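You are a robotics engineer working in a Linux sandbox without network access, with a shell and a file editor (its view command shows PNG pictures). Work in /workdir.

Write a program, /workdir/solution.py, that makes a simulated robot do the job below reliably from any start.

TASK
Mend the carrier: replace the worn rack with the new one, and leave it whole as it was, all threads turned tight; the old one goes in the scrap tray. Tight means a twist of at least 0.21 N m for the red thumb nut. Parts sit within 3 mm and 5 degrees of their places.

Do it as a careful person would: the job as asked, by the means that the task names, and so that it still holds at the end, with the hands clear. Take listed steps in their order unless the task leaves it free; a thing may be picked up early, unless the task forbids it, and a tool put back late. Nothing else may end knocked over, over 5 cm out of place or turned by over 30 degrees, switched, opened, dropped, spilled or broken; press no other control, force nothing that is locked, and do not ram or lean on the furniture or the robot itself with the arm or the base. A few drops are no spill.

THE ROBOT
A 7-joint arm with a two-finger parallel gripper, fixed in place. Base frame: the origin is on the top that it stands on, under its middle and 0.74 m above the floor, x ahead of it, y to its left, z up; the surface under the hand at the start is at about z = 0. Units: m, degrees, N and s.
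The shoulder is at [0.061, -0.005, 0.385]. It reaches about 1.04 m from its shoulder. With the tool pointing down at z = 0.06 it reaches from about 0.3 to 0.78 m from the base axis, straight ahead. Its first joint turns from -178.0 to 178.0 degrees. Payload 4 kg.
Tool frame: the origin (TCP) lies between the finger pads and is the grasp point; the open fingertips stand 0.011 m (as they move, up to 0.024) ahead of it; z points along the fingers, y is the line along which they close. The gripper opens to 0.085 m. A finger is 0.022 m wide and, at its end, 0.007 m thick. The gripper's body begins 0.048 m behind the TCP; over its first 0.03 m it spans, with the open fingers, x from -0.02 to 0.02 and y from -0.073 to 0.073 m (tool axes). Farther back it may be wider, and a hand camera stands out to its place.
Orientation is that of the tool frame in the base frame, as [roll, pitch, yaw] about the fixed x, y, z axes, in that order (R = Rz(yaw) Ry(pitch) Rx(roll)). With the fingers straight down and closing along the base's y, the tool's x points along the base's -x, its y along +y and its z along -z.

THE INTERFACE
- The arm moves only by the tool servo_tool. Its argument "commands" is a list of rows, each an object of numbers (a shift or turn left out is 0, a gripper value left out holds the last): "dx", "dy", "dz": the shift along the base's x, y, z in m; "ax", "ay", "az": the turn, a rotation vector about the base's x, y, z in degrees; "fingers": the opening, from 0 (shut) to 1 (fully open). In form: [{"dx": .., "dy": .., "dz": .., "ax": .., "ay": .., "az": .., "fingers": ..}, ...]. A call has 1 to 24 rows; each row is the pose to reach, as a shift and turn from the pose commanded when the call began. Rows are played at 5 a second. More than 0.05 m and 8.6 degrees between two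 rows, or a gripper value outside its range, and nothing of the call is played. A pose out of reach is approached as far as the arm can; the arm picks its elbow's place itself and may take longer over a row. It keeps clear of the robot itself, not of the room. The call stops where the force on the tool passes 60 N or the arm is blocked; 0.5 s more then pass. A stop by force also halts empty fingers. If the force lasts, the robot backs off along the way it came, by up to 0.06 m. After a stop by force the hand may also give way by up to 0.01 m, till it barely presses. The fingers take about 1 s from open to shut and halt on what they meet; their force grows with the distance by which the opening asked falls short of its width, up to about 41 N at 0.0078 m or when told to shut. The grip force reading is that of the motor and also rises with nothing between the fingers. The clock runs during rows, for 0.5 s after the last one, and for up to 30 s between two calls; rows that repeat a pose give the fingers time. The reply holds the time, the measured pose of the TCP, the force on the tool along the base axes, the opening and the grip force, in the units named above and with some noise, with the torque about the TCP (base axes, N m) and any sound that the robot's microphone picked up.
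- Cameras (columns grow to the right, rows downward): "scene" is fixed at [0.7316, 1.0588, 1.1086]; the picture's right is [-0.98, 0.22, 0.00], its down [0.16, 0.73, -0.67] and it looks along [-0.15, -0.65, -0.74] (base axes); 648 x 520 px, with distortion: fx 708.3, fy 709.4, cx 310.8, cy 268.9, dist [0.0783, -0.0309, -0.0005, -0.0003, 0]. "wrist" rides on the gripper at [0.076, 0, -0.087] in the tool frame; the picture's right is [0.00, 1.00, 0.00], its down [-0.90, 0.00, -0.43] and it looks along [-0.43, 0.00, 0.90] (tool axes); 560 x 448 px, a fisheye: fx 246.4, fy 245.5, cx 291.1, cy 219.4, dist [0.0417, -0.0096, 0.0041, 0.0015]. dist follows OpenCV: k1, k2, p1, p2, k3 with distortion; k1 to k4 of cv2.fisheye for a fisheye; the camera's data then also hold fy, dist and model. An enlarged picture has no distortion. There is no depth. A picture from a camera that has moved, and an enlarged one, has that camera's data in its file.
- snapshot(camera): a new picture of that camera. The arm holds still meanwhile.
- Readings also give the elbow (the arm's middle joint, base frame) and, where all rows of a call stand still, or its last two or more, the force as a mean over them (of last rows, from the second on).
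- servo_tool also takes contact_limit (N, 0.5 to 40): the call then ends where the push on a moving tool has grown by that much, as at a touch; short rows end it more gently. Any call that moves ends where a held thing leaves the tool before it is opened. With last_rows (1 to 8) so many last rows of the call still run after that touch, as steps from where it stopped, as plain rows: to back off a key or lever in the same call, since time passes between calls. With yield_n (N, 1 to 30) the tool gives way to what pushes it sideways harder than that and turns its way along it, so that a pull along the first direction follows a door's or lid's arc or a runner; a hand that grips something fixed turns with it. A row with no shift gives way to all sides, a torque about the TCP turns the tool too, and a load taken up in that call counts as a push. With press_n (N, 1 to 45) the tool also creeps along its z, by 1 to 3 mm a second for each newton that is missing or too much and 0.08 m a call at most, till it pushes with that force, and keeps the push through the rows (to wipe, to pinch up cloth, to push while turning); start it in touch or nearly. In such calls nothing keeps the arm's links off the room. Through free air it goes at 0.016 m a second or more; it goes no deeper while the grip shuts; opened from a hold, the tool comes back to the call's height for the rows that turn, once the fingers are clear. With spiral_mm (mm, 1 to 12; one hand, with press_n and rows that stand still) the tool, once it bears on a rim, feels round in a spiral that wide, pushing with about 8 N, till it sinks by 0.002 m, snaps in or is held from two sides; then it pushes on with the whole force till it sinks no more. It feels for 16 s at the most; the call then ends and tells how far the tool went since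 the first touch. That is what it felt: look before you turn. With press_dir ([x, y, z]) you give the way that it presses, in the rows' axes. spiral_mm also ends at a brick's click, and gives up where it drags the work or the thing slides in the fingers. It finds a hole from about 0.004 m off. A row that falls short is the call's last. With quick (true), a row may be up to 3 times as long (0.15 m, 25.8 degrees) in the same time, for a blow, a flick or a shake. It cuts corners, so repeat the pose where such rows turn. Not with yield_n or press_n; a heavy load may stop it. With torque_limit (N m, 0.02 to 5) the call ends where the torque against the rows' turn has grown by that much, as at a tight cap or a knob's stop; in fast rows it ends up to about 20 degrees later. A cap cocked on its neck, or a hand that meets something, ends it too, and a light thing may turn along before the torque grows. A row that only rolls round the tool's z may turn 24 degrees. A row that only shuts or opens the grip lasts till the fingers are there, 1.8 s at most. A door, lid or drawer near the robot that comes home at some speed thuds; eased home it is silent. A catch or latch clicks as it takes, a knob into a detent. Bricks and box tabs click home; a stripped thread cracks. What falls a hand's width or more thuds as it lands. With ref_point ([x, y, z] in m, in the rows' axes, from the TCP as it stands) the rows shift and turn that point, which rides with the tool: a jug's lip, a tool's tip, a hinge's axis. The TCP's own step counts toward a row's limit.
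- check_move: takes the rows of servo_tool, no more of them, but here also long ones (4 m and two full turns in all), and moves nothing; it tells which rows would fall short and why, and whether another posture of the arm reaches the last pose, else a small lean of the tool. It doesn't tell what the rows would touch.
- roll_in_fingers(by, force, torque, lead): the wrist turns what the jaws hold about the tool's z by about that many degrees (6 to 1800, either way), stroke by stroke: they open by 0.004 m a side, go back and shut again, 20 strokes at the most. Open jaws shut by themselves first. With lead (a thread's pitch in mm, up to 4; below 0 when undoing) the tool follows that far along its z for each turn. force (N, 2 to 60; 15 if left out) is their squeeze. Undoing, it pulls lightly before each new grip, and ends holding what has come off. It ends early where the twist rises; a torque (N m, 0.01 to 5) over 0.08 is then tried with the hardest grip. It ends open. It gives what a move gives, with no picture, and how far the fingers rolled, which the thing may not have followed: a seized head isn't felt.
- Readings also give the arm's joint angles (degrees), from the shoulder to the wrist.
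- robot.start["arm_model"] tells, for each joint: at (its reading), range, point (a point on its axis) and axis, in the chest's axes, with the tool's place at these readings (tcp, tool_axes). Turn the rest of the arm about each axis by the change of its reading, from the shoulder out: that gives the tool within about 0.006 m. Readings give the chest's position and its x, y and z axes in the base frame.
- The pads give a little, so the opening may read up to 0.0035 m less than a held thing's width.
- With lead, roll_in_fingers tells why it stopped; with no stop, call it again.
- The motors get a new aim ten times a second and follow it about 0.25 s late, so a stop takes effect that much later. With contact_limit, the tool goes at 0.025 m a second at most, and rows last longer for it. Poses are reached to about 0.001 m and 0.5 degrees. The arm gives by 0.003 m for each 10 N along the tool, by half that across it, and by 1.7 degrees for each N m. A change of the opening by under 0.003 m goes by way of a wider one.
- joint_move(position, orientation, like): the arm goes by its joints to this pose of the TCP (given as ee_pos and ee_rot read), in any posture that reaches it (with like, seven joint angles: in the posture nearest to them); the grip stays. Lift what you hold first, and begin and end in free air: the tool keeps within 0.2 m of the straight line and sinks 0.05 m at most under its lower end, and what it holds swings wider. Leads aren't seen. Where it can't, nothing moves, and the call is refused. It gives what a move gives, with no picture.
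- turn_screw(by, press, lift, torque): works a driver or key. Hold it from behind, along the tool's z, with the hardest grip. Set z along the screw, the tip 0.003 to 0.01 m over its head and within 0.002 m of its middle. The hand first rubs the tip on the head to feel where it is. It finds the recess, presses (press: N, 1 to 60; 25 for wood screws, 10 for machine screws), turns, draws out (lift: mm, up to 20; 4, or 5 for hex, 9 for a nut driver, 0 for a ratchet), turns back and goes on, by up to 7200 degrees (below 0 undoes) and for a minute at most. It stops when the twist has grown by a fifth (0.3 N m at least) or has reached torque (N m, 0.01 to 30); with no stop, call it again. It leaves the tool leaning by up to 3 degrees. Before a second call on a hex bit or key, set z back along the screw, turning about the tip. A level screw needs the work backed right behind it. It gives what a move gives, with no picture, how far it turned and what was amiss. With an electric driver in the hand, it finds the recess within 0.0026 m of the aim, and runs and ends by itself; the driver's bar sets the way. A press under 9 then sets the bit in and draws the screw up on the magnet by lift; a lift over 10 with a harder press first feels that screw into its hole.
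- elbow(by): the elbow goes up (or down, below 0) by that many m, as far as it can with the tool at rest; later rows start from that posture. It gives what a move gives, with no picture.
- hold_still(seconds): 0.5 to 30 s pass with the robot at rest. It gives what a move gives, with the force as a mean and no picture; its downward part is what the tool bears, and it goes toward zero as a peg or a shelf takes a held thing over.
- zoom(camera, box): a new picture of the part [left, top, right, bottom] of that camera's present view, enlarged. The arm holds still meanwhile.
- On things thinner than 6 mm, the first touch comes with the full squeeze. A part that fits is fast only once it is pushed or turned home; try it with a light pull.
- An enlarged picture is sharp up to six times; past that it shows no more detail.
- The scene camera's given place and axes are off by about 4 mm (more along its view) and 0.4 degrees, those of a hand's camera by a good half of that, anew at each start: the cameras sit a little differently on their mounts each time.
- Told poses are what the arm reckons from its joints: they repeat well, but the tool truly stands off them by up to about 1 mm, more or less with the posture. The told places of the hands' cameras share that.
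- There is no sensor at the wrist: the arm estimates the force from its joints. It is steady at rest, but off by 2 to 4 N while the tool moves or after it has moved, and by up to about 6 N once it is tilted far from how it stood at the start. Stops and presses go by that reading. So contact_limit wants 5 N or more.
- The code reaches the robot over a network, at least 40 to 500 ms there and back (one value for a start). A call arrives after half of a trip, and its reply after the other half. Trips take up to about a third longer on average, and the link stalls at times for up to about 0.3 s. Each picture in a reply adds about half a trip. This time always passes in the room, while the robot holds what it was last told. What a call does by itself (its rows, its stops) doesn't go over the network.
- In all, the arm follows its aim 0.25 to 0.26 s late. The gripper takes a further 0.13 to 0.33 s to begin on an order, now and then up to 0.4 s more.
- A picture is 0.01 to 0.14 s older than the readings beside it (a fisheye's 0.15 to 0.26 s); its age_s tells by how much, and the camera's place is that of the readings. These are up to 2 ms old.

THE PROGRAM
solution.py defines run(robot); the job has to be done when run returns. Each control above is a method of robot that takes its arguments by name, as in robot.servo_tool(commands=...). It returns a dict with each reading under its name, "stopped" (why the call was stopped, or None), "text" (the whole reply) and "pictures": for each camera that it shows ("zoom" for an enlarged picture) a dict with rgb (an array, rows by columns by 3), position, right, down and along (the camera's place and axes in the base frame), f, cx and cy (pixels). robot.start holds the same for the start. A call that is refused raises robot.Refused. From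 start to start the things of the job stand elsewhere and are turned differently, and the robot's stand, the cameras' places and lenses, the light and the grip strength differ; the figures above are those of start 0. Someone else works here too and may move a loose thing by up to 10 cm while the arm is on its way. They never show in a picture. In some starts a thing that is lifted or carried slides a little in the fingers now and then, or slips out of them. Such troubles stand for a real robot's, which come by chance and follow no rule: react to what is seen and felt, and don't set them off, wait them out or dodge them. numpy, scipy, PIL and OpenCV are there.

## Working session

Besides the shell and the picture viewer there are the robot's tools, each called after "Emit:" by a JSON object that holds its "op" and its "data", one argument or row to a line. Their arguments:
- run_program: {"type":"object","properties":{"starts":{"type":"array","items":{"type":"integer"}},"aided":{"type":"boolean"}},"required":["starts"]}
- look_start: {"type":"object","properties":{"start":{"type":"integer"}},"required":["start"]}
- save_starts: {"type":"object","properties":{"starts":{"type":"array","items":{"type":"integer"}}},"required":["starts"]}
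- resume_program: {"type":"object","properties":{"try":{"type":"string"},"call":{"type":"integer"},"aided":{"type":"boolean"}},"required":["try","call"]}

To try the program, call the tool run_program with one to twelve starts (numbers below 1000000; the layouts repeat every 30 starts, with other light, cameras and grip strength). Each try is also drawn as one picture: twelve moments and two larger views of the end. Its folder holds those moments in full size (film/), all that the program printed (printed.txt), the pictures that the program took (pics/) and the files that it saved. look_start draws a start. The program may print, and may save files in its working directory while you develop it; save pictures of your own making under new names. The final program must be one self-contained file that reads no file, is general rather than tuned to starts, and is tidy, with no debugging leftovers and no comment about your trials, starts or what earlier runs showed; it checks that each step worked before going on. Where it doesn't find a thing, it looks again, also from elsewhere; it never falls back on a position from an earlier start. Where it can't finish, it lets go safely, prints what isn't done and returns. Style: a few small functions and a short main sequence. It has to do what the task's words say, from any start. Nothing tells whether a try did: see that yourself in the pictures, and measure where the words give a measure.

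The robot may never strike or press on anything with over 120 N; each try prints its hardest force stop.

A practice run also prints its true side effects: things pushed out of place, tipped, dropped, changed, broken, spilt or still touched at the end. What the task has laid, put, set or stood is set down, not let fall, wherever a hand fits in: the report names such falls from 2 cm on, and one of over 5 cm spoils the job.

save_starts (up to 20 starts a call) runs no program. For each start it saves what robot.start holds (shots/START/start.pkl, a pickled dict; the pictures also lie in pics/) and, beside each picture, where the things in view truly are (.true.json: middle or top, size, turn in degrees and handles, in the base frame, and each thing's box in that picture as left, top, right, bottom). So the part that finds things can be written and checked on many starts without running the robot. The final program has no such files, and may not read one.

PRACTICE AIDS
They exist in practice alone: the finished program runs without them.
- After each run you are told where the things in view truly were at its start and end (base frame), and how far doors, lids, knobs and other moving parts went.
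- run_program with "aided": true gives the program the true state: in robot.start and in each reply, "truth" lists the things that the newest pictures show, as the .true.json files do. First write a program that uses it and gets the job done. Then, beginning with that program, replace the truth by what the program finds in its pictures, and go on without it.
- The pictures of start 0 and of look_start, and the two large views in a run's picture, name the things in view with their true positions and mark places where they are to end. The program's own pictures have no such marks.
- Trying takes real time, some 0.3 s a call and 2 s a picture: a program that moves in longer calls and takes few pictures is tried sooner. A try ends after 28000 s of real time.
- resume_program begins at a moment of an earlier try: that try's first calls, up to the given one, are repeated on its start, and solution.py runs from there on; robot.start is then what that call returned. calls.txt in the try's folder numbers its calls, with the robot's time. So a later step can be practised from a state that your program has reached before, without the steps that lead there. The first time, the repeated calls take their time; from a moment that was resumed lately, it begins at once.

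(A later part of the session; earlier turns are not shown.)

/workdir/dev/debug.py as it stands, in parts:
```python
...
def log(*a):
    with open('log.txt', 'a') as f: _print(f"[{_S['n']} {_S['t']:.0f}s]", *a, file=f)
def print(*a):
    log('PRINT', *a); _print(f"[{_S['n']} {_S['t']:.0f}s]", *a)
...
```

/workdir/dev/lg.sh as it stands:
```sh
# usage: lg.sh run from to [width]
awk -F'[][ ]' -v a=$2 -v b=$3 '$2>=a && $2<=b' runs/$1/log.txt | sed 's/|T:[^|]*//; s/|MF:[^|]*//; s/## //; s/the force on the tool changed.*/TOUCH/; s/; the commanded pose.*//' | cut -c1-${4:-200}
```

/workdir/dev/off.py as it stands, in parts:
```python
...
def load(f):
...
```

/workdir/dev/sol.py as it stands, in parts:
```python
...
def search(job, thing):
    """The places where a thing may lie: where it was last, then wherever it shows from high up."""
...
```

View /workdir/runs/025_start22/film.png

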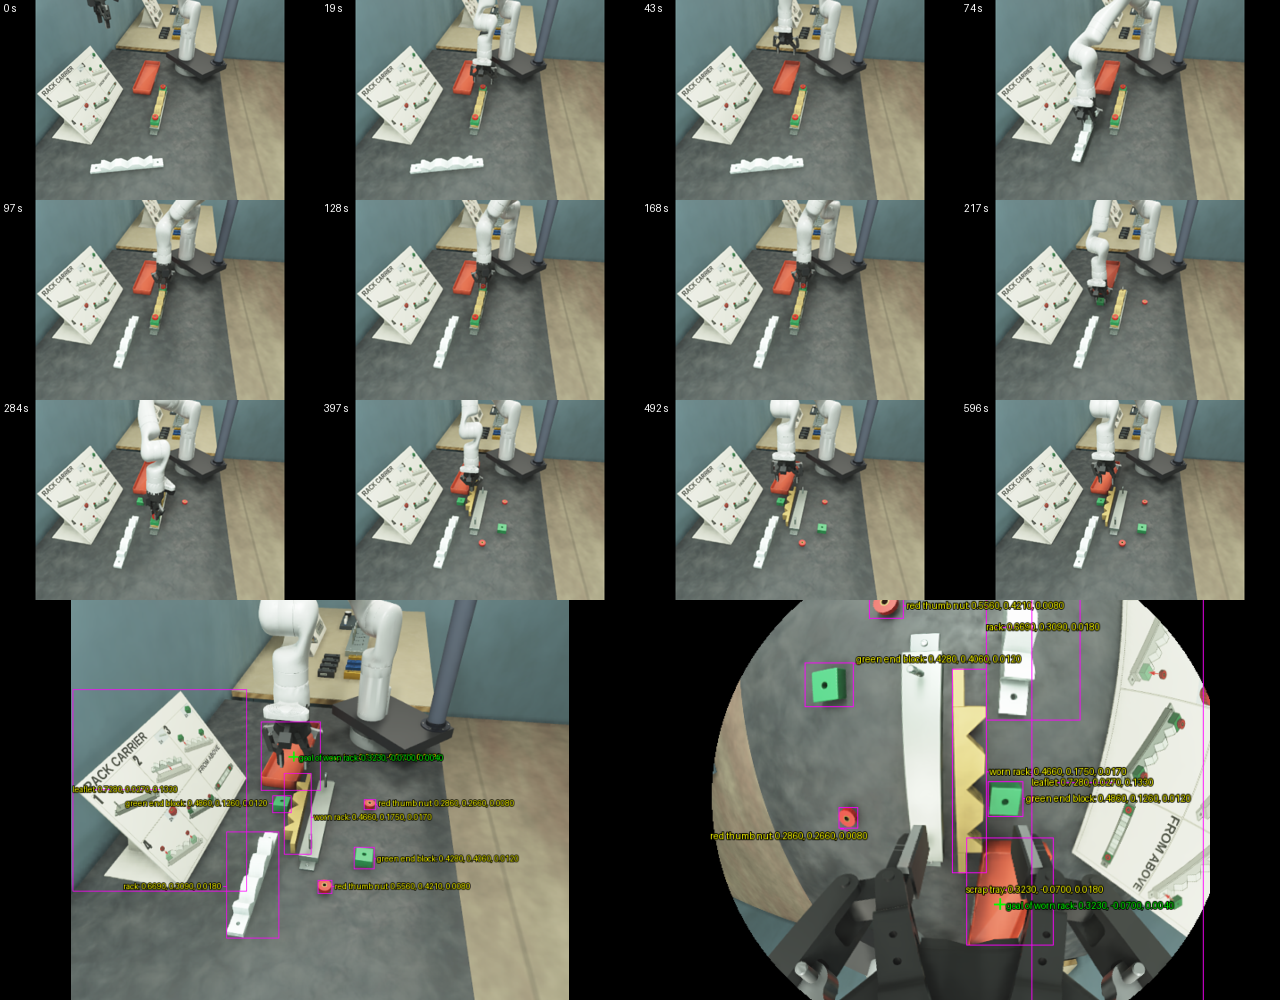

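View /workdir/runs/025_start14/film.png

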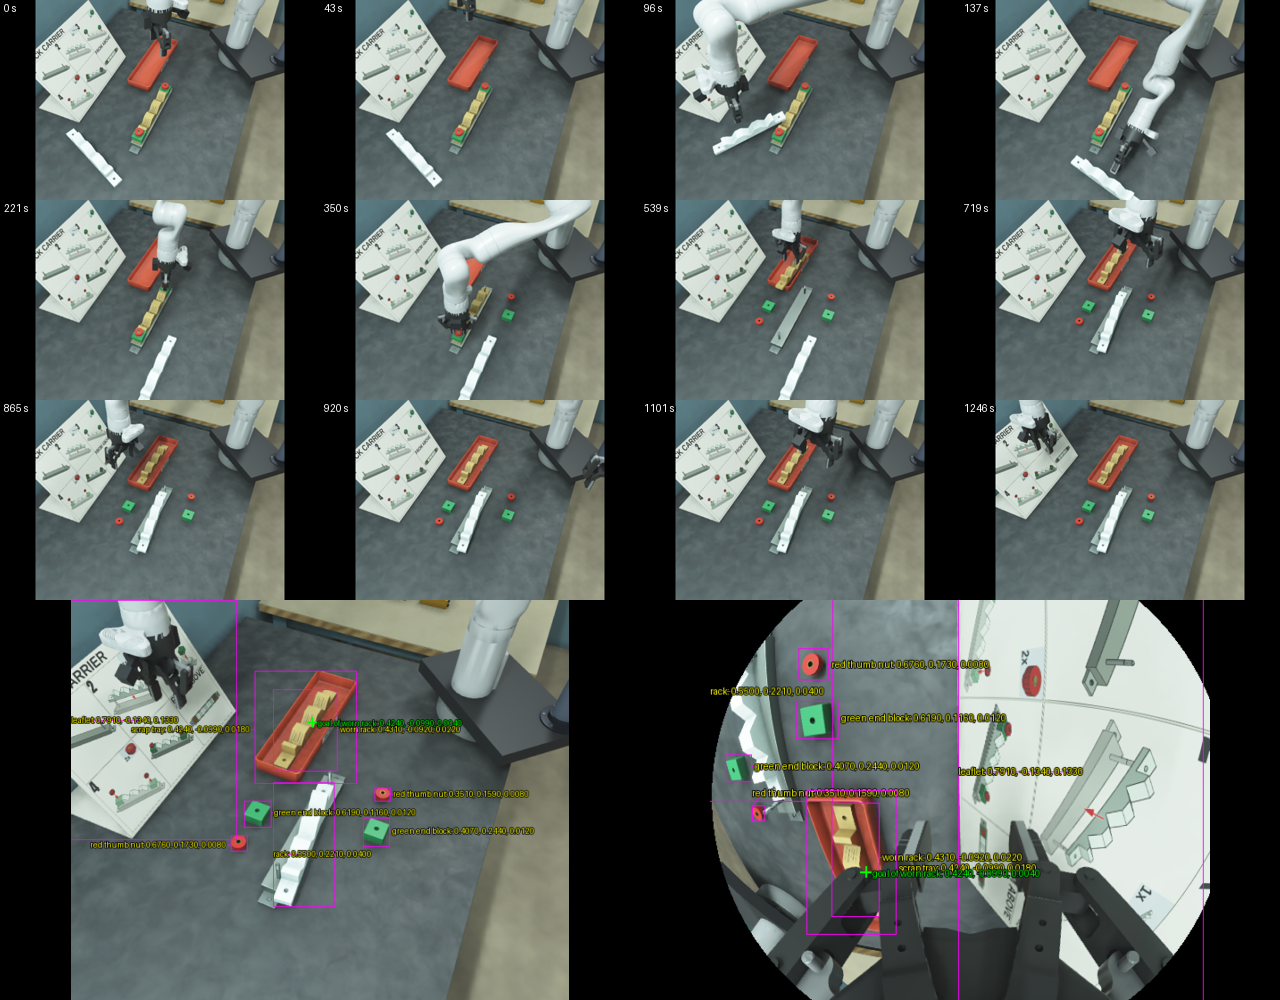

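```bash
cd /workdir && grep -E "located|grip the|DRAG|PRINT|STEP" runs/025_start22/log.txt | sed -n '/STEP scrap/,$p' | grep -v "scrap tray" | cut -c1-130 | head -50; echo; grep -E "located|grip the|DRAG|PRINT|STEP" runs/025_start14/log.txt | sed -n '/STEP put_on the new/,$p' | cut -c1-130 | head -60
```

```text
[148 356s] STEP scrap the worn rack 0
[150 360s] grip the worn rack (33.5,0.0,27.5|180.00,0.00,0.00) 9.6
[156 374s] PRINT INJECT drop 2 11
[158 378s] PRINT Amiss: injected drop
[164 385s] located the worn rack 90 0 (412.7,125.7,0.0|0.00,0.00,47.21)
[164 385s] STEP scrap the worn rack 1
[168 392s] located the worn rack 90 0 (412.3,125.3,0.0|0.00,0.00,47.21)
[168 392s] DRAG the worn rack [16.9814 18.3475  0.    ]
[176 404s] located the worn rack 90 0 (429.7,142.8,0.0|0.00,0.00,47.24)
[176 404s] DRAG the worn rack [16.9738 18.3545  0.    ]
[184 415s] located the worn rack 90 0 (446.3,158.8,0.0|0.00,0.00,47.24)
[184 415s] grip the worn rack (33.5,0.0,27.5|180.00,0.00,0.00) -0.4
[187 422s] PRINT Amiss: the fingers met something on the way to the worn rack
[188 423s] STEP scrap the worn rack 2
[192 429s] located the worn rack 90 0 (446.6,159.0,0.0|0.00,0.00,47.25)
[192 429s] DRAG the worn rack [-16.9713 -18.3569   0.    ]
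[200 441s] located the worn rack 90 0 (430.7,141.6,0.0|0.00,0.00,47.22)
[200 441s] grip the worn rack (33.5,0.0,27.5|180.00,0.00,0.00) -1.6
[203 446s] PRINT Amiss: the fingers met something on the way to the worn rack
[204 448s] STEP scrap the worn rack 3
[208 454s] located the worn rack 90 0 (430.6,141.4,0.0|0.00,0.00,47.21)
[208 454s] DRAG the worn rack [16.9844 18.3448  0.    ]
[216 466s] located the worn rack 90 0 (447.2,158.5,0.0|0.00,0.00,47.26)
[216 466s] DRAG the worn rack [16.9675 18.3604  0.    ]
[224 477s] located the worn rack 90 0 (462.8,176.3,0.0|0.00,0.00,47.38)
[224 477s] grip the worn rack (33.5,-0.0,27.5|180.00,0.00,0.00) -1.2
[227 483s] PRINT Amiss: the fingers met something on the way to the worn rack
[228 485s] STEP scrap the worn rack 4
[232 492s] located the worn rack 90 0 (463.0,175.9,0.0|0.00,0.00,47.37)
[232 492s] DRAG the worn rack [-16.9323 -18.3929   0.    ]
[240 504s] located the worn rack 90 0 (448.1,157.9,0.0|0.00,0.00,47.25)
[240 504s] grip the worn rack (33.5,0.0,27.5|180.00,0.00,0.00) 1.4
[243 510s] PRINT Amiss: the fingers met something on the way to the worn rack
[244 513s] STEP scrap the worn rack 5
[248 519s] located the worn rack 90 0 (448.7,158.6,0.0|0.00,0.00,47.24)
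[248 519s] DRAG the worn rack [16.9746 18.3538  0.    ]
[256 531s] located the worn rack 90 0 (465.2,175.0,0.0|0.00,0.00,47.29)
[256 531s] grip the worn rack (33.5,0.0,27.5|180.00,0.00,0.00) 1.5
[259 538s] PRINT Amiss: the fingers met something on the way to the worn rack
[260 540s] STEP scrap the worn rack 6
[264 547s] located the worn rack 90 0 (464.8,175.2,0.0|0.00,0.00,47.29)
[264 547s] DRAG the worn rack [16.9573 18.3698  0.    ]
[272 559s] located the worn rack 90 0 (481.7,192.1,0.0|0.00,0.00,47.29)
[272 559s] grip the worn rack (33.5,0.0,27.5|180.00,0.00,0.00) 1.1
[275 566s] PRINT Amiss: the fingers met something on the way to the worn rack
[276 568s] STEP scrap the worn rack 7
[280 574s] located the worn rack 90 0 (481.5,191.7,0.0|0.00,0.00,47.31)
[280 574s] DRAG the worn rack [-16.9518 -18.3749   0.    ]
[288 587s] located the worn rack 90 0 (465.7,175.7,0.0|0.00,0.00,47.31)
[288 587s] grip the worn rack (33.5,0.0,27.5|180.00,0.00,0.00) 1.3

[233 600s] STEP put_on the new rack 0
[235 606s] located the new rack 0 0 (606.0,414.0,0.0|0.00,0.00,45.08)
[235 606s] grip the new rack (33.5,-0.0,27.5|180.00,0.00,0.00) 74.6
[241 619s] PRINT INJECT drop 5 9
[243 624s] PRINT Amiss: injected drop
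[278 817s] PRINT Amiss: the new rack was not found
[304 946s] located the new rack 180 0 (657.8,-76.0,35.1|-15.91,7.08,44.95)
[304 946s] STEP put_on the new rack 2
[310 993s] located the new rack 180 0 (688.5,-20.5,70.6|-20.99,-6.65,49.62)
[310 993s] grip the new rack (33.5,-0.0,41.0|180.00,0.00,0.00) 103.8
[315 1018s] PRINT Amiss: the fingers missed the new rack
[315 1018s] STEP put_on the new rack 3
[340 1139s] located the new rack 180 0 (646.9,-83.1,45.9|-16.78,3.94,45.92)
[340 1139s] grip the new rack (33.5,0.0,41.0|180.00,0.00,0.00) 60.3
[345 1164s] PRINT Amiss: the fingers missed the new rack
[346 1166s] STEP put_on the new rack 4
[348 1168s] located the new rack 180 0 (666.7,-78.4,0.0|0.00,0.00,47.05)
[348 1168s] grip the new rack (33.5,0.0,41.0|180.00,0.00,0.00) 60.7
[351 1183s] PRINT Amiss: the fingers met something on the way to the new rack
[352 1185s] STEP put_on the new rack 5
[354 1187s] located the new rack 180 0 (678.5,-98.0,0.0|0.00,0.00,47.26)
[354 1187s] grip the new rack (33.5,0.0,41.0|180.00,0.00,0.00) 77.2
[357 1202s] PRINT Amiss: the fingers met something on the way to the new rack
[358 1203s] STEP put_on the new rack 6
[360 1205s] located the new rack 180 0 (693.9,-108.3,0.0|0.00,0.00,47.31)
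[360 1205s] grip the new rack (33.5,0.0,41.0|180.00,0.00,0.00) 94.4
[364 1222s] PRINT Amiss: the fingers met something on the way to the new rack
[365 1223s] STEP put_on the new rack 7
[368 1226s] located the new rack 180 0 (703.4,-107.9,0.0|0.00,0.00,44.86)
[368 1226s] grip the new rack (33.5,0.0,41.0|180.00,0.00,0.00) 103.3
[370 1243s] PRINT Amiss: the hand has met something
[372 1246s] PRINT Not done: put on, the new rack
[372 1246s] PRINT Not done: put on, the near block
[372 1246s] PRINT Not done: put on, the far block
[372 1246s] PRINT Not done: screw on, the near nut
[372 1246s] PRINT Not done: screw on, the far nut
```

```bash
cd /workdir && for f in runs/0[012]*_start*/log.txt; do awk -v f=$f '/STEP/{step=$4" "$5" "$6" "$7" "$8} /left the tool/ && /##/{print f, step, $1, $2, $4, $5, substr($6,1,30)}' $f; done | sed 's/runs\///; s/\/log.txt//' | cut -c1-140; echo; ls -d runs/0*_start* | wc -l; sh dev/lg.sh 025_start14 243 252 170 | head -70
```

```text
010_start14 bring_near the new rack 0 [42 84s] servo 16 pos:[0.7014,0.2221,0.1158]|rot
011_start13 remove_nut the far nut 0 [111 281s] servo 18 pos:[0.5265,0.3779,0.1153]|rot
011_start15 remove_nut the far nut 0 [111 306s] servo 23 pos:[0.5491,0.1542,0.1153]|rot
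011_start16 fit_part the far block 0 [194 410s] servo 4 pos:[0.4819,0.2122,0.1196]|rot
012_start14 take_off the far nut 0 [103 223s] servo 5 pos:[0.634,0.2809,0.1712]|rot:
012_start4 tips_nut the far nut 0 [160 374s] servo 5 pos:[0.4904,0.2998,0.1247]|rot
012_start4 right the far block 0 [176 400s] servo 2 pos:[0.489,0.2784,0.1141]|rot:
014_start2 right the new rack 0 [119 203s] servo 5 pos:[0.5171,0.4845,0.0739]|rot
014_start4 lay_rack the new rack 0 [44 79s] servo 2 pos:[0.4711,0.4511,0.1493]|rot
015_start0 take_off the near nut 0 [74 186s] servo 16 pos:[0.4194,0.072,0.1145]|rot:
015_start22 take_off the near block 0 [87 195s] servo 6 pos:[0.3507,0.1423,0.115]|rot:
016_start19 put_on the near block 0 [218 433s] servo 6 pos:[0.3255,0.163,0.1154]|rot:
016_start19 put_on the near block 2 [270 488s] servo 12 pos:[0.3096,0.1953,0.1151]|rot
017_start17 take_off the near block 0 [89 228s] servo 7 pos:[0.4188,0.1432,0.115]|rot:
017_start27 take_off the far nut 0 [111 316s] servo 23 pos:[0.6105,0.2386,0.115]|rot:
017_start6 take_off the far nut 0 [127 300s] servo 9 pos:[0.5623,0.3433,0.0702]|rot
018_start1 bring_near the new rack 0 [43 71s] servo 2 pos:[0.625,0.2897,0.1171]|rot:
018_start1 screw_on the near nut 0 [337 641s] servo 17 pos:[0.4362,0.4123,0.1397]|rot
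018_start13 take_off the far nut 0 [112 284s] servo 18 pos:[0.5528,0.3979,0.1144]|rot
018_start17 take_off the near block 0 [90 226s] servo 7 pos:[0.4185,0.142,0.1122]|rot:
018_start27 take_off the near block 0 [76 190s] servo 6 pos:[0.3068,0.2433,0.1152]|rot
020_start1 screw_on the near nut 0 [287 565s] servo 7 pos:[0.3128,0.1075,0.1156]|rot
020_start12 screw_on the far nut 2 [320 788s] servo 1 pos:[0.7565,0.4947,0.0353]|rot
020_start17 take_off the far block 0 [125 354s] servo 7 pos:[0.5933,0.3168,0.1101]|rot
020_start17 scrap the worn rack 5 [244 612s] servo 1 pos:[0.4386,0.5156,0.1271]|rot
020_start17 scrap the worn rack 7 [277 686s] servo 1 pos:[0.4383,0.5152,0.127]|rot:
020_start7 put_on the far block 0 [190 414s] servo 4 pos:[0.5888,0.1341,0.115]|rot:
025_start17 put_on the new rack 0 [218 539s] servo 11 pos:[0.6661,0.3982,0.1171]|rot
025_start27 screw_on the far nut 1 [396 938s] servo 7 pos:[0.6893,0.1523,0.1541]|rot
025_start27 screw_on the far nut 2 [426 994s] servo 5 pos:[0.6497,0.0932,0.0595]|rot

126
[243 624s] servo 1 pos:[0.5642,0.2172,0.1144]|rot:[179.6,-0.1,45.1]|F:[-0.4,0.8,0.2]|op:0.0|ff:24.2|q:[4.0,57.5,-36.1,83.4,39.6,52.0,-7.2]
[243 624s] PRINT Amiss: injected drop
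[244 626s] servo 1 pos:[0.5642,0.2172,0.1144]|rot:[179.6,-0.1,45.1]|F:[-0.1,0.7,-0.2]|op:0.05|ff:0.1|q:[4.0,57.5,-36.1,83.4,39.6,52.0,-7.2]
[245 628s] servo 3 pos:[0.5651,0.2169,0.1449]|rot:[179.6,-0.1,45.0]|F:[-0.8,0.5,-0.3]|op:0.05|ff:0.0|q:[3.4,54.8,-37.4,82.6,37.6,55.2,-5.8]
[246 630s] servo 4 pos:[0.5645,0.2167,0.1996]|rot:[179.7,0.1,45.1]|F:[0.2,1.1,0.1]|op:0.0851|ff:0.0|q:[2.6,50.5,-39.4,80.0,34.2,61.7,-3.0]
[246 630s] arrive (-0.2,0.3,0.4|-0.30,-0.10,-0.21)
[247 630s] spot white 0 0 0.49 (729.5,-2.8,0.0|0.00,0.00,46.00)
[247 630s] fit64 white 0 0 (738.5,-8.4,-0.4|0.00,0.00,47.00) q=0.39 n=293 ERR [ 188.5 -229.4  -22.4] yaw -5.0 tilt 0
[247 630s] spot white 90 0 0.52 (728.0,-2.1,0.0|0.00,0.00,48.00)
[247 630s] fit65 white 90 0 (736.0,-11.9,0.1|0.00,0.00,46.98) q=0.47 n=245 ERR [ 186.  -232.9  -22.9] yaw -5.0 tilt 0
[247 630s] spot white -90 0 0.52 (728.0,-2.1,0.0|0.00,0.00,48.00)
[247 630s] fit66 white -90 0 (743.4,-1.3,0.3|0.00,0.00,45.82) q=0.24 n=245 ERR [ 193.4 -222.3  -22.7] yaw -6.2 tilt 0
[247 630s] spot white 180 0 0.49 (729.5,-2.8,0.0|0.00,0.00,46.00)
[247 630s] fit67 white 180 0 (740.0,-1.1,0.5|0.00,0.00,43.67) q=0.21 n=245 ERR [ 190.  -222.1  -21.5] yaw -8.3 tilt 0
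[247 630s] spot white 0 0 0.27 (712.6,-23.3,22.0|0.00,0.00,28.00)
[247 630s] fit68 white 0 0 (713.8,-18.7,24.5|1.14,-1.74,27.90) q=0.20 n=303 ERR [ 163.5 -240.3    2.4] yaw -24.1 tilt 0
[247 630s] spot white 90 0 0.27 (711.8,-26.0,22.0|0.00,0.00,28.00)
[247 630s] fit69 white 90 0 (725.4,-13.5,24.6|-9.07,2.43,21.72) q=0.20 n=235 ERR [ 175.  -231.7    1.4] yaw -30.3 tilt 0
[247 630s] spot white -90 0 0.27 (711.8,-26.0,22.0|0.00,0.00,28.00)
[247 630s] fit70 white -90 0 (714.0,-21.5,22.3|-4.40,2.18,29.04) q=0.20 n=255 ERR [ 164.  -241.    -0.8] yaw -23.0 tilt 0
[247 630s] spot white 180 0 0.27 (712.6,-23.3,22.0|0.00,0.00,28.00)
[247 630s] fit71 white 180 0 (716.4,-5.9,25.2|11.64,-0.71,30.54) q=0.20 n=235 ERR [ 168.1 -230.1    2.8] yaw -21.5 tilt 0
[247 630s] spot white 0 0 0.27 (712.7,-27.8,18.0|0.00,0.00,28.00)
[247 630s] fit72 white 0 0 (713.1,-26.5,19.9|6.07,-8.42,30.12) q=0.20 n=293 ERR [ 161.8 -250.4   -2.4] yaw -21.9 tilt 0
[247 630s] fit73 white 0 0 (720.6,-1.9,23.3|18.33,16.44,12.92) q=0.22 n=303 ERR [ 176.6 -227.3   -0.3] yaw -39.1 tilt 0
[247 630s] spot white 90 0 0.27 (711.2,-28.3,18.0|0.00,0.00,26.00)
[247 630s] fit74 white 90 0 (702.2,4.3,49.2|20.96,-18.55,37.55) q=0.25 n=240 ERR [ 151.9 -224.6   24.2] yaw -14.5 tilt 0
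[247 630s] fit75 white 90 0 (717.6,-23.0,15.9|7.71,5.90,26.39) q=0.19 n=235 ERR [ 170.1 -245.3   -7.3] yaw -25.6 tilt 0
[247 630s] spot white -90 0 0.27 (711.2,-28.3,18.0|0.00,0.00,26.00)
[247 630s] fit76 white -90 0 (716.3,-33.9,18.1|2.60,-5.50,18.30) q=0.24 n=255 ERR [ 165.  -256.2   -5. ] yaw -33.7 tilt 0
[247 630s] fit77 white -90 0 (711.6,-19.3,18.8|3.72,5.37,29.20) q=0.23 n=255 ERR [ 163.5 -240.5   -4.3] yaw -22.8 tilt 0
[247 630s] spot white 180 0 0.27 (712.7,-27.8,18.0|0.00,0.00,28.00)
[247 630s] fit78 white 180 0 (708.8,-7.6,35.0|5.00,-13.99,35.75) q=0.23 n=252 ERR [ 156.2 -232.4   12.4] yaw -16.2 tilt 0
[247 630s] fit79 white 180 0 (710.8,-23.8,17.7|-7.80,1.83,34.18) q=0.20 n=235 ERR [ 159.9 -242.5   -4.4] yaw -17.8 tilt 0
[247 630s] spot white 0 0 0.21 (706.7,13.5,36.0|0.00,0.00,54.00)
[247 630s] fit80 white 0 0 (705.7,25.0,53.8|-12.07,-15.26,61.35) q=0.42 n=313 ERR [ 150.2 -198.3   30.8] yaw 9.4 tilt 0
[247 630s] fit81 white 0 0 (713.1,5.2,35.2|-1.60,12.56,52.09) q=0.20 n=303 ERR [ 165.1 -212.4   12.7] yaw 0.1 tilt 0
[247 630s] spot white 90 0 0.22 (709.9,-22.5,36.0|0.00,0.00,28.00)
[247 630s] fit82 white 90 0 (717.9,-23.1,36.8|0.12,-13.16,27.30) q=0.21 n=228 ERR [ 164.5 -245.9   13.3] yaw -24.7 tilt 0
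[247 630s] fit83 white 90 0 (705.2,-5.0,53.3|-1.76,19.63,12.05) q=0.17 n=245 ERR [ 160.7 -224.3   29.3] yaw -40.0 tilt 0
[247 630s] spot white -90 0 0.22 (709.9,-22.5,36.0|0.00,0.00,28.00)
[247 630s] fit84 white -90 0 (719.1,-36.1,16.3|2.03,-3.73,15.33) q=0.24 n=255 ERR [ 168.2 -258.    -6.7] yaw -36.7 tilt 0
[247 630s] fit85 white -90 0 (713.8,-29.5,36.9|-23.10,14.24,29.65) q=0.16 n=255 ERR [ 163.9 -242.8   12.1] yaw -22.4 tilt 0
[247 630s] spot white 180 0 0.21 (706.7,13.5,36.0|0.00,0.00,54.00)
[247 630s] fit86 white 180 0 (686.8,43.7,86.9|-44.26,-16.17,62.26) q=0.43 n=265 ERR [ 124.  -174.6   59.3] yaw 10.3 tilt 0
[247 630s] fit87 white 180 0 (718.2,1.8,30.0|7.54,13.71,50.01) q=0.18 n=235 ERR [ 172.7 -217.5    7.3] yaw -2.0 tilt 0
[247 630s] spot white 0 0 0.23 (695.8,18.9,47.0|0.00,0.00,54.00)
[247 630s] fit88 white 0 0 (709.8,27.3,51.5|-8.32,-12.24,58.35) q=0.46 n=303 ERR [ 155.6 -195.5   28.9] yaw 6.4 tilt 0
[247 630s] fit89 white 0 0 (705.1,18.1,47.6|18.06,8.65,53.64) q=0.22 n=293 ERR [ 161.1 -204.2   24.5] yaw 1.6 tilt 0
[247 630s] spot white 90 0 0.23 (786.7,-4.6,47.0|0.00,0.00,90.00)
[247 630s] fit90 white 90 0 (785.6,-14.6,49.1|15.77,-11.18,-94.02) q=0.22 n=260 ERR [ 231.2 -232.2   25.2] yaw 34.0 tilt 0
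[247 630s] fit91 white 90 0 (770.6,9.9,69.0|-4.89,14.11,-87.18) q=0.16 n=275 ERR [ 222.2 -215.2   45.5] yaw 40.8 tilt 0
[247 630s] spot white -90 0 0.23 (786.7,-4.6,47.0|0.00,0.00,90.00)
[247 630s] fit92 white -90 0 (782.8,18.6,56.5|5.36,-10.39,-92.01) q=0.17 n=259 ERR [ 231.3 -199.3   33.1] yaw 36.0 tilt 0
[247 630s] fit93 white -90 0 (767.6,16.3,75.7|-6.23,13.73,-85.35) q=0.20 n=275 ERR [ 219.7 -208.6   52.1] yaw 42.6 tilt 0
[247 630s] spot white 180 0 0.23 (695.8,18.9,47.0|0.00,0.00,54.00)
[247 630s] fit94 white 180 0 (698.9,22.4,61.3|-42.86,-7.92,54.28) q=0.52 n=240 ERR [ 137.9 -192.9   34.4] yaw 2.3 tilt 0
[247 630s] fit95 white 180 0 (704.2,9.7,39.9|13.86,10.79,50.94) q=0.19 n=235 ERR [ 159.6 -211.5   17.1] yaw -1.1 tilt 0
[247 630s] spot white 0 0 0.25 (689.3,39.2,65.0|0.00,0.00,52.00)
[247 630s] fit96 white 0 0 (695.0,33.9,68.6|-8.36,-0.10,47.12) q=0.46 n=293 ERR [ 143.1 -185.4   46.4] yaw -4.9 tilt 0
[247 630s] spot white 90 0 0.24 (688.1,37.7,65.0|0.00,0.00,52.00)
[247 630s] fit97 white 90 0 (699.4,31.3,63.0|-3.35,-3.34,50.05) q=0.51 n=255 ERR [ 148.  -189.8   40. ] yaw -1.9 tilt 0
[247 630s] spot white -90 0 0.24 (688.1,37.7,65.0|0.00,0.00,52.00)
[247 630s] fit98 white -90 0 (671.7,51.8,84.1|35.92,-4.46,53.55) q=0.40 n=245 ERR [ 129.1 -176.    57.9] yaw 1.6 tilt 0
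[247 630s] spot white 180 0 0.25 (689.3,39.2,65.0|0.00,0.00,52.00)
[247 630s] fit99 white 180 0 (684.7,40.9,86.3|-41.22,-1.93,48.91) q=0.51 n=245 ERR [ 125.5 -172.6   59.8] yaw -3.1 tilt 0
[248 646s] servo 11 pos:[0.5269,0.2242,0.1999]|rot:[179.7,0.1,115.2]|F:[-0.3,0.5,0.7]|op:0.0851|ff:0.0|q:[-4.1,53.8,-56.1,87.4,48.0,64.9,53.0]
[248 646s] arrive (0.3,0.4,0.1|-0.30,-0.10,-0.31)
[249 646s] spot white 0 0 0.33 (704.9,-24.0,0.0|0.00,0.00,40.00)
[249 646s] fit100 white 0 0 (724.7,-41.4,-16.5|0.00,0.00,37.61) q=0.19 n=303 ERR [ 174.7 -262.4  -38.5] yaw -14.4 tilt 0
```

```bash
cd /workdir && cat dev/x5.py; cat dev/margins.py; python3 dev/margins.py '02[0-9]' | tail -20; ls runs/025_start14/pics | sed -n 1,200p | tr '\n' ' ' | cut -c1-1500; ls dev
```

```text
def run(robot):
    robot.start['pictures'] = robot.snapshot(camera='wrist')['pictures']
    robot = _Proxy(robot)
    job = Job(robot); hand = job.hand
    m = moved(ORIGIN, np.array([1.46, -0.1858, -0.5864]) / 1000, [-0.1173, -0.1573, 0.0393])
    m[:3, 3] += hand.lens["position"] - m[:3, :3] @ hand.lens["position"]
    hand.mount = m
    job.carrier = job.new.seat = job.worn.seat = pose_at([0.4295, 0.2443, RACK_SEAT], -0.05)
    for x, n, b in zip((-STUD_X, STUD_X), job.nuts, job.blocks):
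        n.seat = at_height(job.carrier @ pose_at(x * X), NUT_SEAT); b.seat = at_height(n.seat, BLOCK_SEAT)
    job.held = moved(hand_over(ORIGIN, 0), [-0.0348, 0.0002, 0.028])
    hand.aim = moved(hand.aim, [-0.0008, -0.0007, 0])
    hand.bear(NEW_RACK.bulk(job.held))
    with suppress(Mishap): draw_off(job, job.new)
    r = robot.snapshot(camera='scene'); _print([t for t in r['truth'] if t['name']=='rack'])
    take(job, job.new)
    lower_onto_stud(job, job.new, job.new.seat)
    let_go(job, job.new, job.new.seat)
import glob,re,sys,numpy as np
S={'nut height':[], 'cal':[], 'held nut':[], 'held block':[], 'held new rack':[], 'held worn rack':[], 'nutspot':[], 'rackspot':[]}
for f in sorted(glob.glob(f'runs/{sys.argv[1]}_start*/log.txt')):
    L=open(f).read().split('\n'); st=f.split('/')[1]
    incal=True
    for i,l in enumerate(L):
        if 'mount' in l: incal=False
        if incal and ' fit' in l and 'red' in l: S['cal'].append((float(re.search(r'q=([\d.]+)',l)[1]),st))
        if incal and 'spot red' in l: S['nutspot'].append((float(l.split()[-2]),st))
        if incal and 'spot yellow' in l: S['rackspot'].append((float(l.split()[-2]),st))
        if 'nut height' in l: S['nut height'].append((float(re.search(r'q=([\d.]+)',L[i-1])[1]),st))
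        if '] held' in l:
            k='held '+('nut' if 'nut' in l else 'block' if 'block' in l else 'new rack' if 'new' in l else 'worn rack')
            S[k].append((float(l.split()[-1]),st))
for k,v in S.items():
    v.sort(); print(k,len(v),'median',v[len(v)//2][0],v[:6])
nut height 122 median 0.91 [(0.81, '025_start11'), (0.82, '020_start18'), (0.82, '024_start109'), (0.83, '020_start10'), (0.83, '024_start100'), (0.83, '024_start111')]
cal 216 median 0.93 [(0.7, '020_start12'), (0.7, '024_start102'), (0.7, '025_start11'), (0.71, '020_start13'), (0.73, '020_start11'), (0.74, '025_start28')]
held nut 134 median 0.85 [(0.66, '020_start11'), (0.67, '025_start11'), (0.7, '024_start106'), (0.72, '024_start104'), (0.72, '025_start14'), (0.73, '025_start29')]
held block 154 median 0.71 [(0.44, '020_start3'), (0.45, '020_start3'), (0.47, '020_start3'), (0.47, '020_start3'), (0.47, '020_start3'), (0.47, '020_start3')]
held new rack 45 median 0.55 [(0.32, '021_start27'), (0.35, '025_start11'), (0.37, '021_start27'), (0.39, '025_start29'), (0.41, '021_start27'), (0.44, '021_start27')]
held worn rack 39 median 0.58 [(0.39, '025_start17'), (0.53, '025_start2'), (0.54, '020_start1'), (0.54, '020_start21'), (0.54, '020_start3'), (0.54, '024_start101')]
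nutspot 72 median 0.66 [(0.3, '020_start27'), (0.3, '025_start27'), (0.3, '025_start29'), (0.33, '025_start22'), (0.34, '024_start106'), (0.35, '024_start108')]
rackspot 36 median 0.85 [(0.74, '024_start105'), (0.75, '020_start7'), (0.76, '020_start18'), (0.78, '020_start27'), (0.78, '025_start27'), (0.79, '024_start108')]
000_scene.json 000_scene.png 000_wrist.json 000_wrist.png 004_scene.json 004_scene.png 007_wrist.json 007_wrist.png 010_zoom.json 010_zoom.png 011_zoom.json 011_zoom.png 014_zoom.json 014_zoom.png 016_zoom.json 016_zoom.png 019_zoom.json 019_zoom.png 023_zoom.json 023_zoom.png 024_scene.json 024_scene.png 029_wrist.json 029_wrist.png 033_wrist.json 033_wrist.png 034_scene.json 034_scene.png 038_wrist.json 038_wrist.png 042_wrist.json 042_wrist.png 057_wrist.json 057_wrist.png 060_wrist.json 060_wrist.png 063_wrist.json 063_wrist.png 089_wrist.json 089_wrist.png 093_wrist.json 093_wrist.png 103_wrist.json 103_wrist.png 110_wrist.json 110_wrist.png 150_zoom.json 150_zoom.png 163_zoom.json 163_zoom.png 205_zoom.json 205_zoom.png 218_zoom.json 218_zoom.png 225_wrist.json 225_wrist.png 238_wrist.json 238_wrist.png 240_wrist.json 240_wrist.png 242_wrist.json 242_wrist.png 244_wrist.json 244_wrist.png 256_wrist.json 256_wrist.png 258_wrist.json 258_wrist.png 261_wrist.json 261_wrist.png 269_wrist.json 269_wrist.png 275_wrist.json 275_wrist.png 277_wrist.json 277_wrist.png 280_wrist.json 280_wrist.png 292_wrist.json 292_wrist.png 295_wrist.json 295_wrist.png 297_wrist.json 297_wrist.png 299_wrist.json 299_wrist.png 300_scene.json 300_scene.png 303_wrist.json 303_wrist.png 305_wrist.json 305_wrist.png 306_scene.json 306_scene.png 308_wrist.json 308_wrist.png 309_scene.json 309_scene.png 311_wrist.json 311_wrist.png 313_wrist.json 313_wrist.png 315_wrist.json 315_wrist.png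 319_wrist.js
a.png
base.py
bias.py
build.sh
cam.py
debug.py
ed.py
lg.sh
m0.png
m12.png
m18.png
m24.png
m6.png
m_back.png
margins.py
mont.py
off.py
show.py
show2.py
sm.sh
sol.py
sol_v1.py
sol_v2.py
sol_v3.py
sol_v4.py
sol_v5.py
sol_v6.py
t.py
v.png
vis.py
w0.png
w12.png
w18.png
w24.png
w6.png
x1.py
x2.py
x3.py
x4.py
x5.py
```

```bash
cd /workdir && cat > dev/loc.py <<'E'
import glob,re,sys,numpy as np
rows=[]
for f in sorted(g for p in sys.argv[1:] for g in glob.glob(f'runs/{p}_start*/log.txt')):
    L=open(f).read().split('\n'); st=f.split('/')[1]
    for i,l in enumerate(L):
        if '] located' in l:
            name=' '.join(l.split()[3:6]); pos=re.search(r'\(([-\d.]+,[-\d.]+),',l)[1]
            j=i-1; q=None
            while j>0 and j>i-400:
                if ' fit' in L[j] and '('+pos+',' in L[j]: q=float(re.search(r'q=([\d.]+)',L[j])[1]); break
                j-=1
            key='nut' if 'nut' in name else 'block' if 'block' in name else name
            if q: rows.append((key,q,st,l.split(']')[0],' '.join(l.split()[6:])))
for key in sorted({r[0] for r in rows}):
    v=sorted(r[1:] for r in rows if r[0]==key)
    print(key,len(v),'median',v[len(v)//2][0])
    for r in v[:int(14 if 'rack' in key else 4)]: print('   ',*r)
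E
python3 dev/loc.py 016 017 018 020 024 025; cat dev/off.py; python3 - <<'E'
import glob,json,numpy as np
out=[]
for d in sorted(glob.glob('/workdir/shots/*')):
    T=[t for f in glob.glob(d+'/pics/*.true.json') for t in json.load(open(f))] if glob.glob(d+'/pics/*.true.json') else []
    if not T: continue
    if isinstance(T[0],str): print(T[:3]); break
    g={t['name']:t for t in T}
    try:
        c=np.array(g['worn rack']['centre'][:2]); y=np.radians(g['worn rack']['yaw']); n=np.array([-np.sin(y),np.cos(y)])
        r=g['rack']; ry=np.radians(r['yaw']); u=np.array([np.cos(ry),np.sin(ry)])
        dep=(np.array(r['centre'][:2])-c)@n
        l=g.get('leaflet'); 
        out.append((d.split('/')[-1],round(dep,3),round(dep+abs(u@n)*.144,3), None if l is None else round((np.array(l['centre'][:2])-c)@n,3), None if l is None else l.get('size')))
    except KeyError as e: pass
print(sorted(out,key=lambda o:-o[1])[:6]); print(sorted(o[3] for o in out if o[3]))
E
```

```text
block 184 median 0.99
    0.59 020_start3 [228 443s 0 0 (547.6,395.3,0.0|0.00,0.00,34.92)
    0.59 020_start3 [238 458s 0 0 (547.7,395.1,0.0|0.00,0.00,34.71)
    0.63 017_start27 [266 598s 0 0 (589.0,133.4,0.0|0.00,0.00,-0.03)
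    0.63 025_start27 [292 678s 0 0 (589.6,134.8,0.0|0.00,0.00,-0.25)
nut 188 median 0.94
    0.55 017_start1 [294 616s 0 90 (368.1,219.4,0.0|0.00,0.00,-123.22)
    0.6 016_start19 [129 302s 0 90 (665.2,201.5,0.0|0.00,0.00,51.50)
    0.61 020_start21 [364 734s 0 90 (650.3,354.5,0.0|0.00,0.00,50.79)
    0.62 016_start21 [129 297s 0 90 (492.7,370.2,0.0|0.00,0.00,-162.08)
the new rack 198 median 0.87
    0.59 025_start14 [368 1226s 180 0 (703.4,-107.9,0.0|0.00,0.00,44.86)
    0.6 025_start17 [222 546s 180 0 (661.7,425.1,23.3|11.90,14.59,114.59)
    0.62 025_start14 [310 993s 180 0 (688.5,-20.5,70.6|-20.99,-6.65,49.62)
    0.62 025_start14 [348 1168s 180 0 (666.7,-78.4,0.0|0.00,0.00,47.05)
    0.62 025_start14 [354 1187s 180 0 (678.5,-98.0,0.0|0.00,0.00,47.26)
    0.63 025_start14 [360 1205s 180 0 (693.9,-108.3,0.0|0.00,0.00,47.31)
    0.65 025_start14 [304 946s 180 0 (657.8,-76.0,35.1|-15.91,7.08,44.95)
    0.65 025_start14 [340 1139s 180 0 (646.9,-83.1,45.9|-16.78,3.94,45.92)
    0.74 025_start14 [49 101s 180 0 (761.1,226.6,14.1|-0.72,15.77,4.47)
    0.77 017_start7 [149 346s 0 0 (99.9,431.3,0.0|0.00,0.00,101.14)
    0.77 025_start5 [167 385s 0 0 (395.6,480.4,0.0|0.00,0.00,66.12)
    0.78 016_start28 [148 337s 0 0 (593.0,358.5,0.0|0.00,0.00,-34.57)
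    0.79 017_start27 [226 540s 0 0 (20.7,383.7,0.0|0.00,0.00,153.76)
    0.79 018_start4 [159 375s 0 0 (622.4,370.7,0.0|0.00,0.00,-22.84)
the scrap tray 286 median 0.86
    0.51 020_start27 [172 435s 0 0 (720.9,364.5,0.0|0.00,0.00,1.27)
    0.56 020_start27 [164 418s 0 0 (720.0,364.3,0.0|0.00,0.00,1.19)
    0.57 018_start27 [175 414s 0 0 (720.8,373.6,0.0|0.00,0.00,-0.78)
    0.59 018_start20 [148 347s 0 0 (722.7,380.3,0.0|0.00,0.00,-2.78)
the worn rack 229 median 0.92
    0.61 018_start27 [199 467s 180 0 (656.5,19.9,9.2|1.99,-4.99,-81.60)
    0.68 017_start17 [222 558s 0 0 (660.4,277.4,1.4|8.28,0.84,91.26)
    0.69 017_start17 [211 517s 0 0 (660.1,276.4,1.2|8.18,0.81,91.46)
    0.72 018_start20 [150 350s 0 0 (501.7,328.0,0.0|0.00,0.00,-15.52)
    0.72 025_start27 [158 418s 180 0 (446.5,241.9,58.1|-4.35,-0.04,-0.31)
    0.73 020_start17 [183 472s 90 0 (619.3,249.5,9.4|0.72,-3.95,56.65)
    0.73 020_start27 [166 420s 180 0 (648.7,332.0,11.2|0.09,2.69,3.96)
    0.73 025_start27 [191 494s 180 0 (430.7,248.0,61.1|5.09,2.10,-0.21)
    0.73 025_start27 [242 599s 0 0 (709.6,377.3,3.5|0.60,0.45,-1.72)
    0.74 017_start27 [182 463s 0 0 (648.8,344.8,22.7|0.74,7.53,-1.76)
    0.74 025_start17 [177 461s 0 0 (426.3,79.3,0.0|0.00,0.00,35.93)
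    0.75 025_start27 [142 374s 180 0 (445.5,242.7,58.3|-4.20,-0.07,-0.30)
    0.75 025_start27 [147 394s 180 0 (446.2,240.5,56.7|-7.68,0.84,-0.29)
    0.76 016_start21 [157 358s 0 0 (351.9,-53.5,26.6|0.16,-3.06,47.02)
import sys, glob, pickle, cv2, numpy as np
sys.path.insert(0,'/workdir/dev')
import sol
from sol import *
np.set_printoptions(precision=2, suppress=True, linewidth=200)
sol.log=lambda *a:None; sol.log_fit=lambda *a:None; sol.show=lambda p:None
_J={}
def load(f):
    cam,tint,length,pose,ts=pickle.load(open(f,'rb'))[:5]
    d,n=f.rsplit('/',1); call=int(n[:-4].split('_')[1])
    import json
    if d not in _J: _J[d]=[(j,json.load(open(j))) for j in sorted(glob.glob(f'{d}/pics/*.json')) if 'true' not in j]
    c=[(abs(J['cx']-cam['cx'])+abs(J['cy']-cam['cy'])+100*np.linalg.norm(np.array(J['position'])-cam['position'])+1e-3*abs(int(j.split('/')[-1][:3])-1.16*call),j) for j,J in _J[d] if int(j.split('/')[-1][:3])>call]
    g=min(c)[1][:-4]+'png'
    cam['rgb']=cv2.imread(g)[:,:,::-1].copy()
    return cam,tint,length,pose,ts
def draw(pic,kind,pose):
    im=pic['rgb'][:,:,::-1].copy()
    for p in outline(pic,kind,pose)[1]: cv2.circle(im,tuple(np.round(p*16).astype(int)),16,(255,0,0),-1,cv2.LINE_AA,4)
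    return im
['time_s', 'things', 'time_s']
[]
[]
```

```bash
cd /workdir && python3 - <<'E'
import glob,json,numpy as np
out=[]
for d in sorted(glob.glob('/workdir/shots/*')):
    T=[t for f in glob.glob(d+'/**/*.true.json',recursive=True) for t in json.load(open(f))['things']]
    if not T: continue
    g={t['name']:t for t in T}
    try:
        c=np.array(g['worn rack']['centre'][:2]); y=np.radians(g['worn rack']['yaw']); n=np.array([-np.sin(y),np.cos(y)])
        r=g['rack']; ry=np.radians(r['yaw']); u=np.array([np.cos(ry),np.sin(ry)])
        dep=(np.array(r['centre'][:2])-c)@n
        l=g.get('leaflet'); 
        out.append((d.split('/')[-1],round(float(dep),3),round(float(dep+abs(u@n)*.144),3), None if l is None else round(float((np.array(l['centre'][:2])-c)@n),3),None if l is None else round(float((np.array(l['centre'][:2])-c)@[n[1],-n[0]]),3), None if l is None else l.get('size')))
    except KeyError as e: print(d,e)
print(len(out)); print(sorted(out,key=lambda o:-o[1])[:8]); print(sorted(out,key=lambda o:o[1])[:3]); print(sorted(o[3] for o in out if o[3])); print(sorted(o[4] for o in out if o[3]))
E
```

```text
40
[('19', 0.205, 0.296, None, None, None), ('20', 0.192, 0.255, None, None, None), ('37', 0.186, 0.327, 0.302, 0.061, [0.42, 0.193, 0.265]), ('7', 0.186, 0.327, None, None, None), ('23', 0.156, 0.173, 0.35, 0.08, [0.42, 0.193, 0.265]), ('2', 0.155, 0.175, None, None, None), ('32', 0.155, 0.175, None, None, None), ('27', 0.14, 0.203, 0.329, -0.011, [0.42, 0.193, 0.265])]
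[('35', -0.168, -0.116, None, None, None), ('5', -0.168, -0.116, 0.313, -0.037, [0.42, 0.193, 0.265]), ('26', -0.108, 0.033, None, None, None)]
[0.301, 0.301, 0.302, 0.309, 0.31, 0.313, 0.32, 0.32, 0.327, 0.327, 0.329, 0.335, 0.338, 0.338, 0.35, 0.35, 0.351, 0.357, 0.36]
[-0.071, -0.064, -0.052, -0.05, -0.037, -0.019, -0.019, -0.019, -0.011, 0.018, 0.018, 0.059, 0.06, 0.061, 0.07, 0.079, 0.08, 0.093, 0.093]
```

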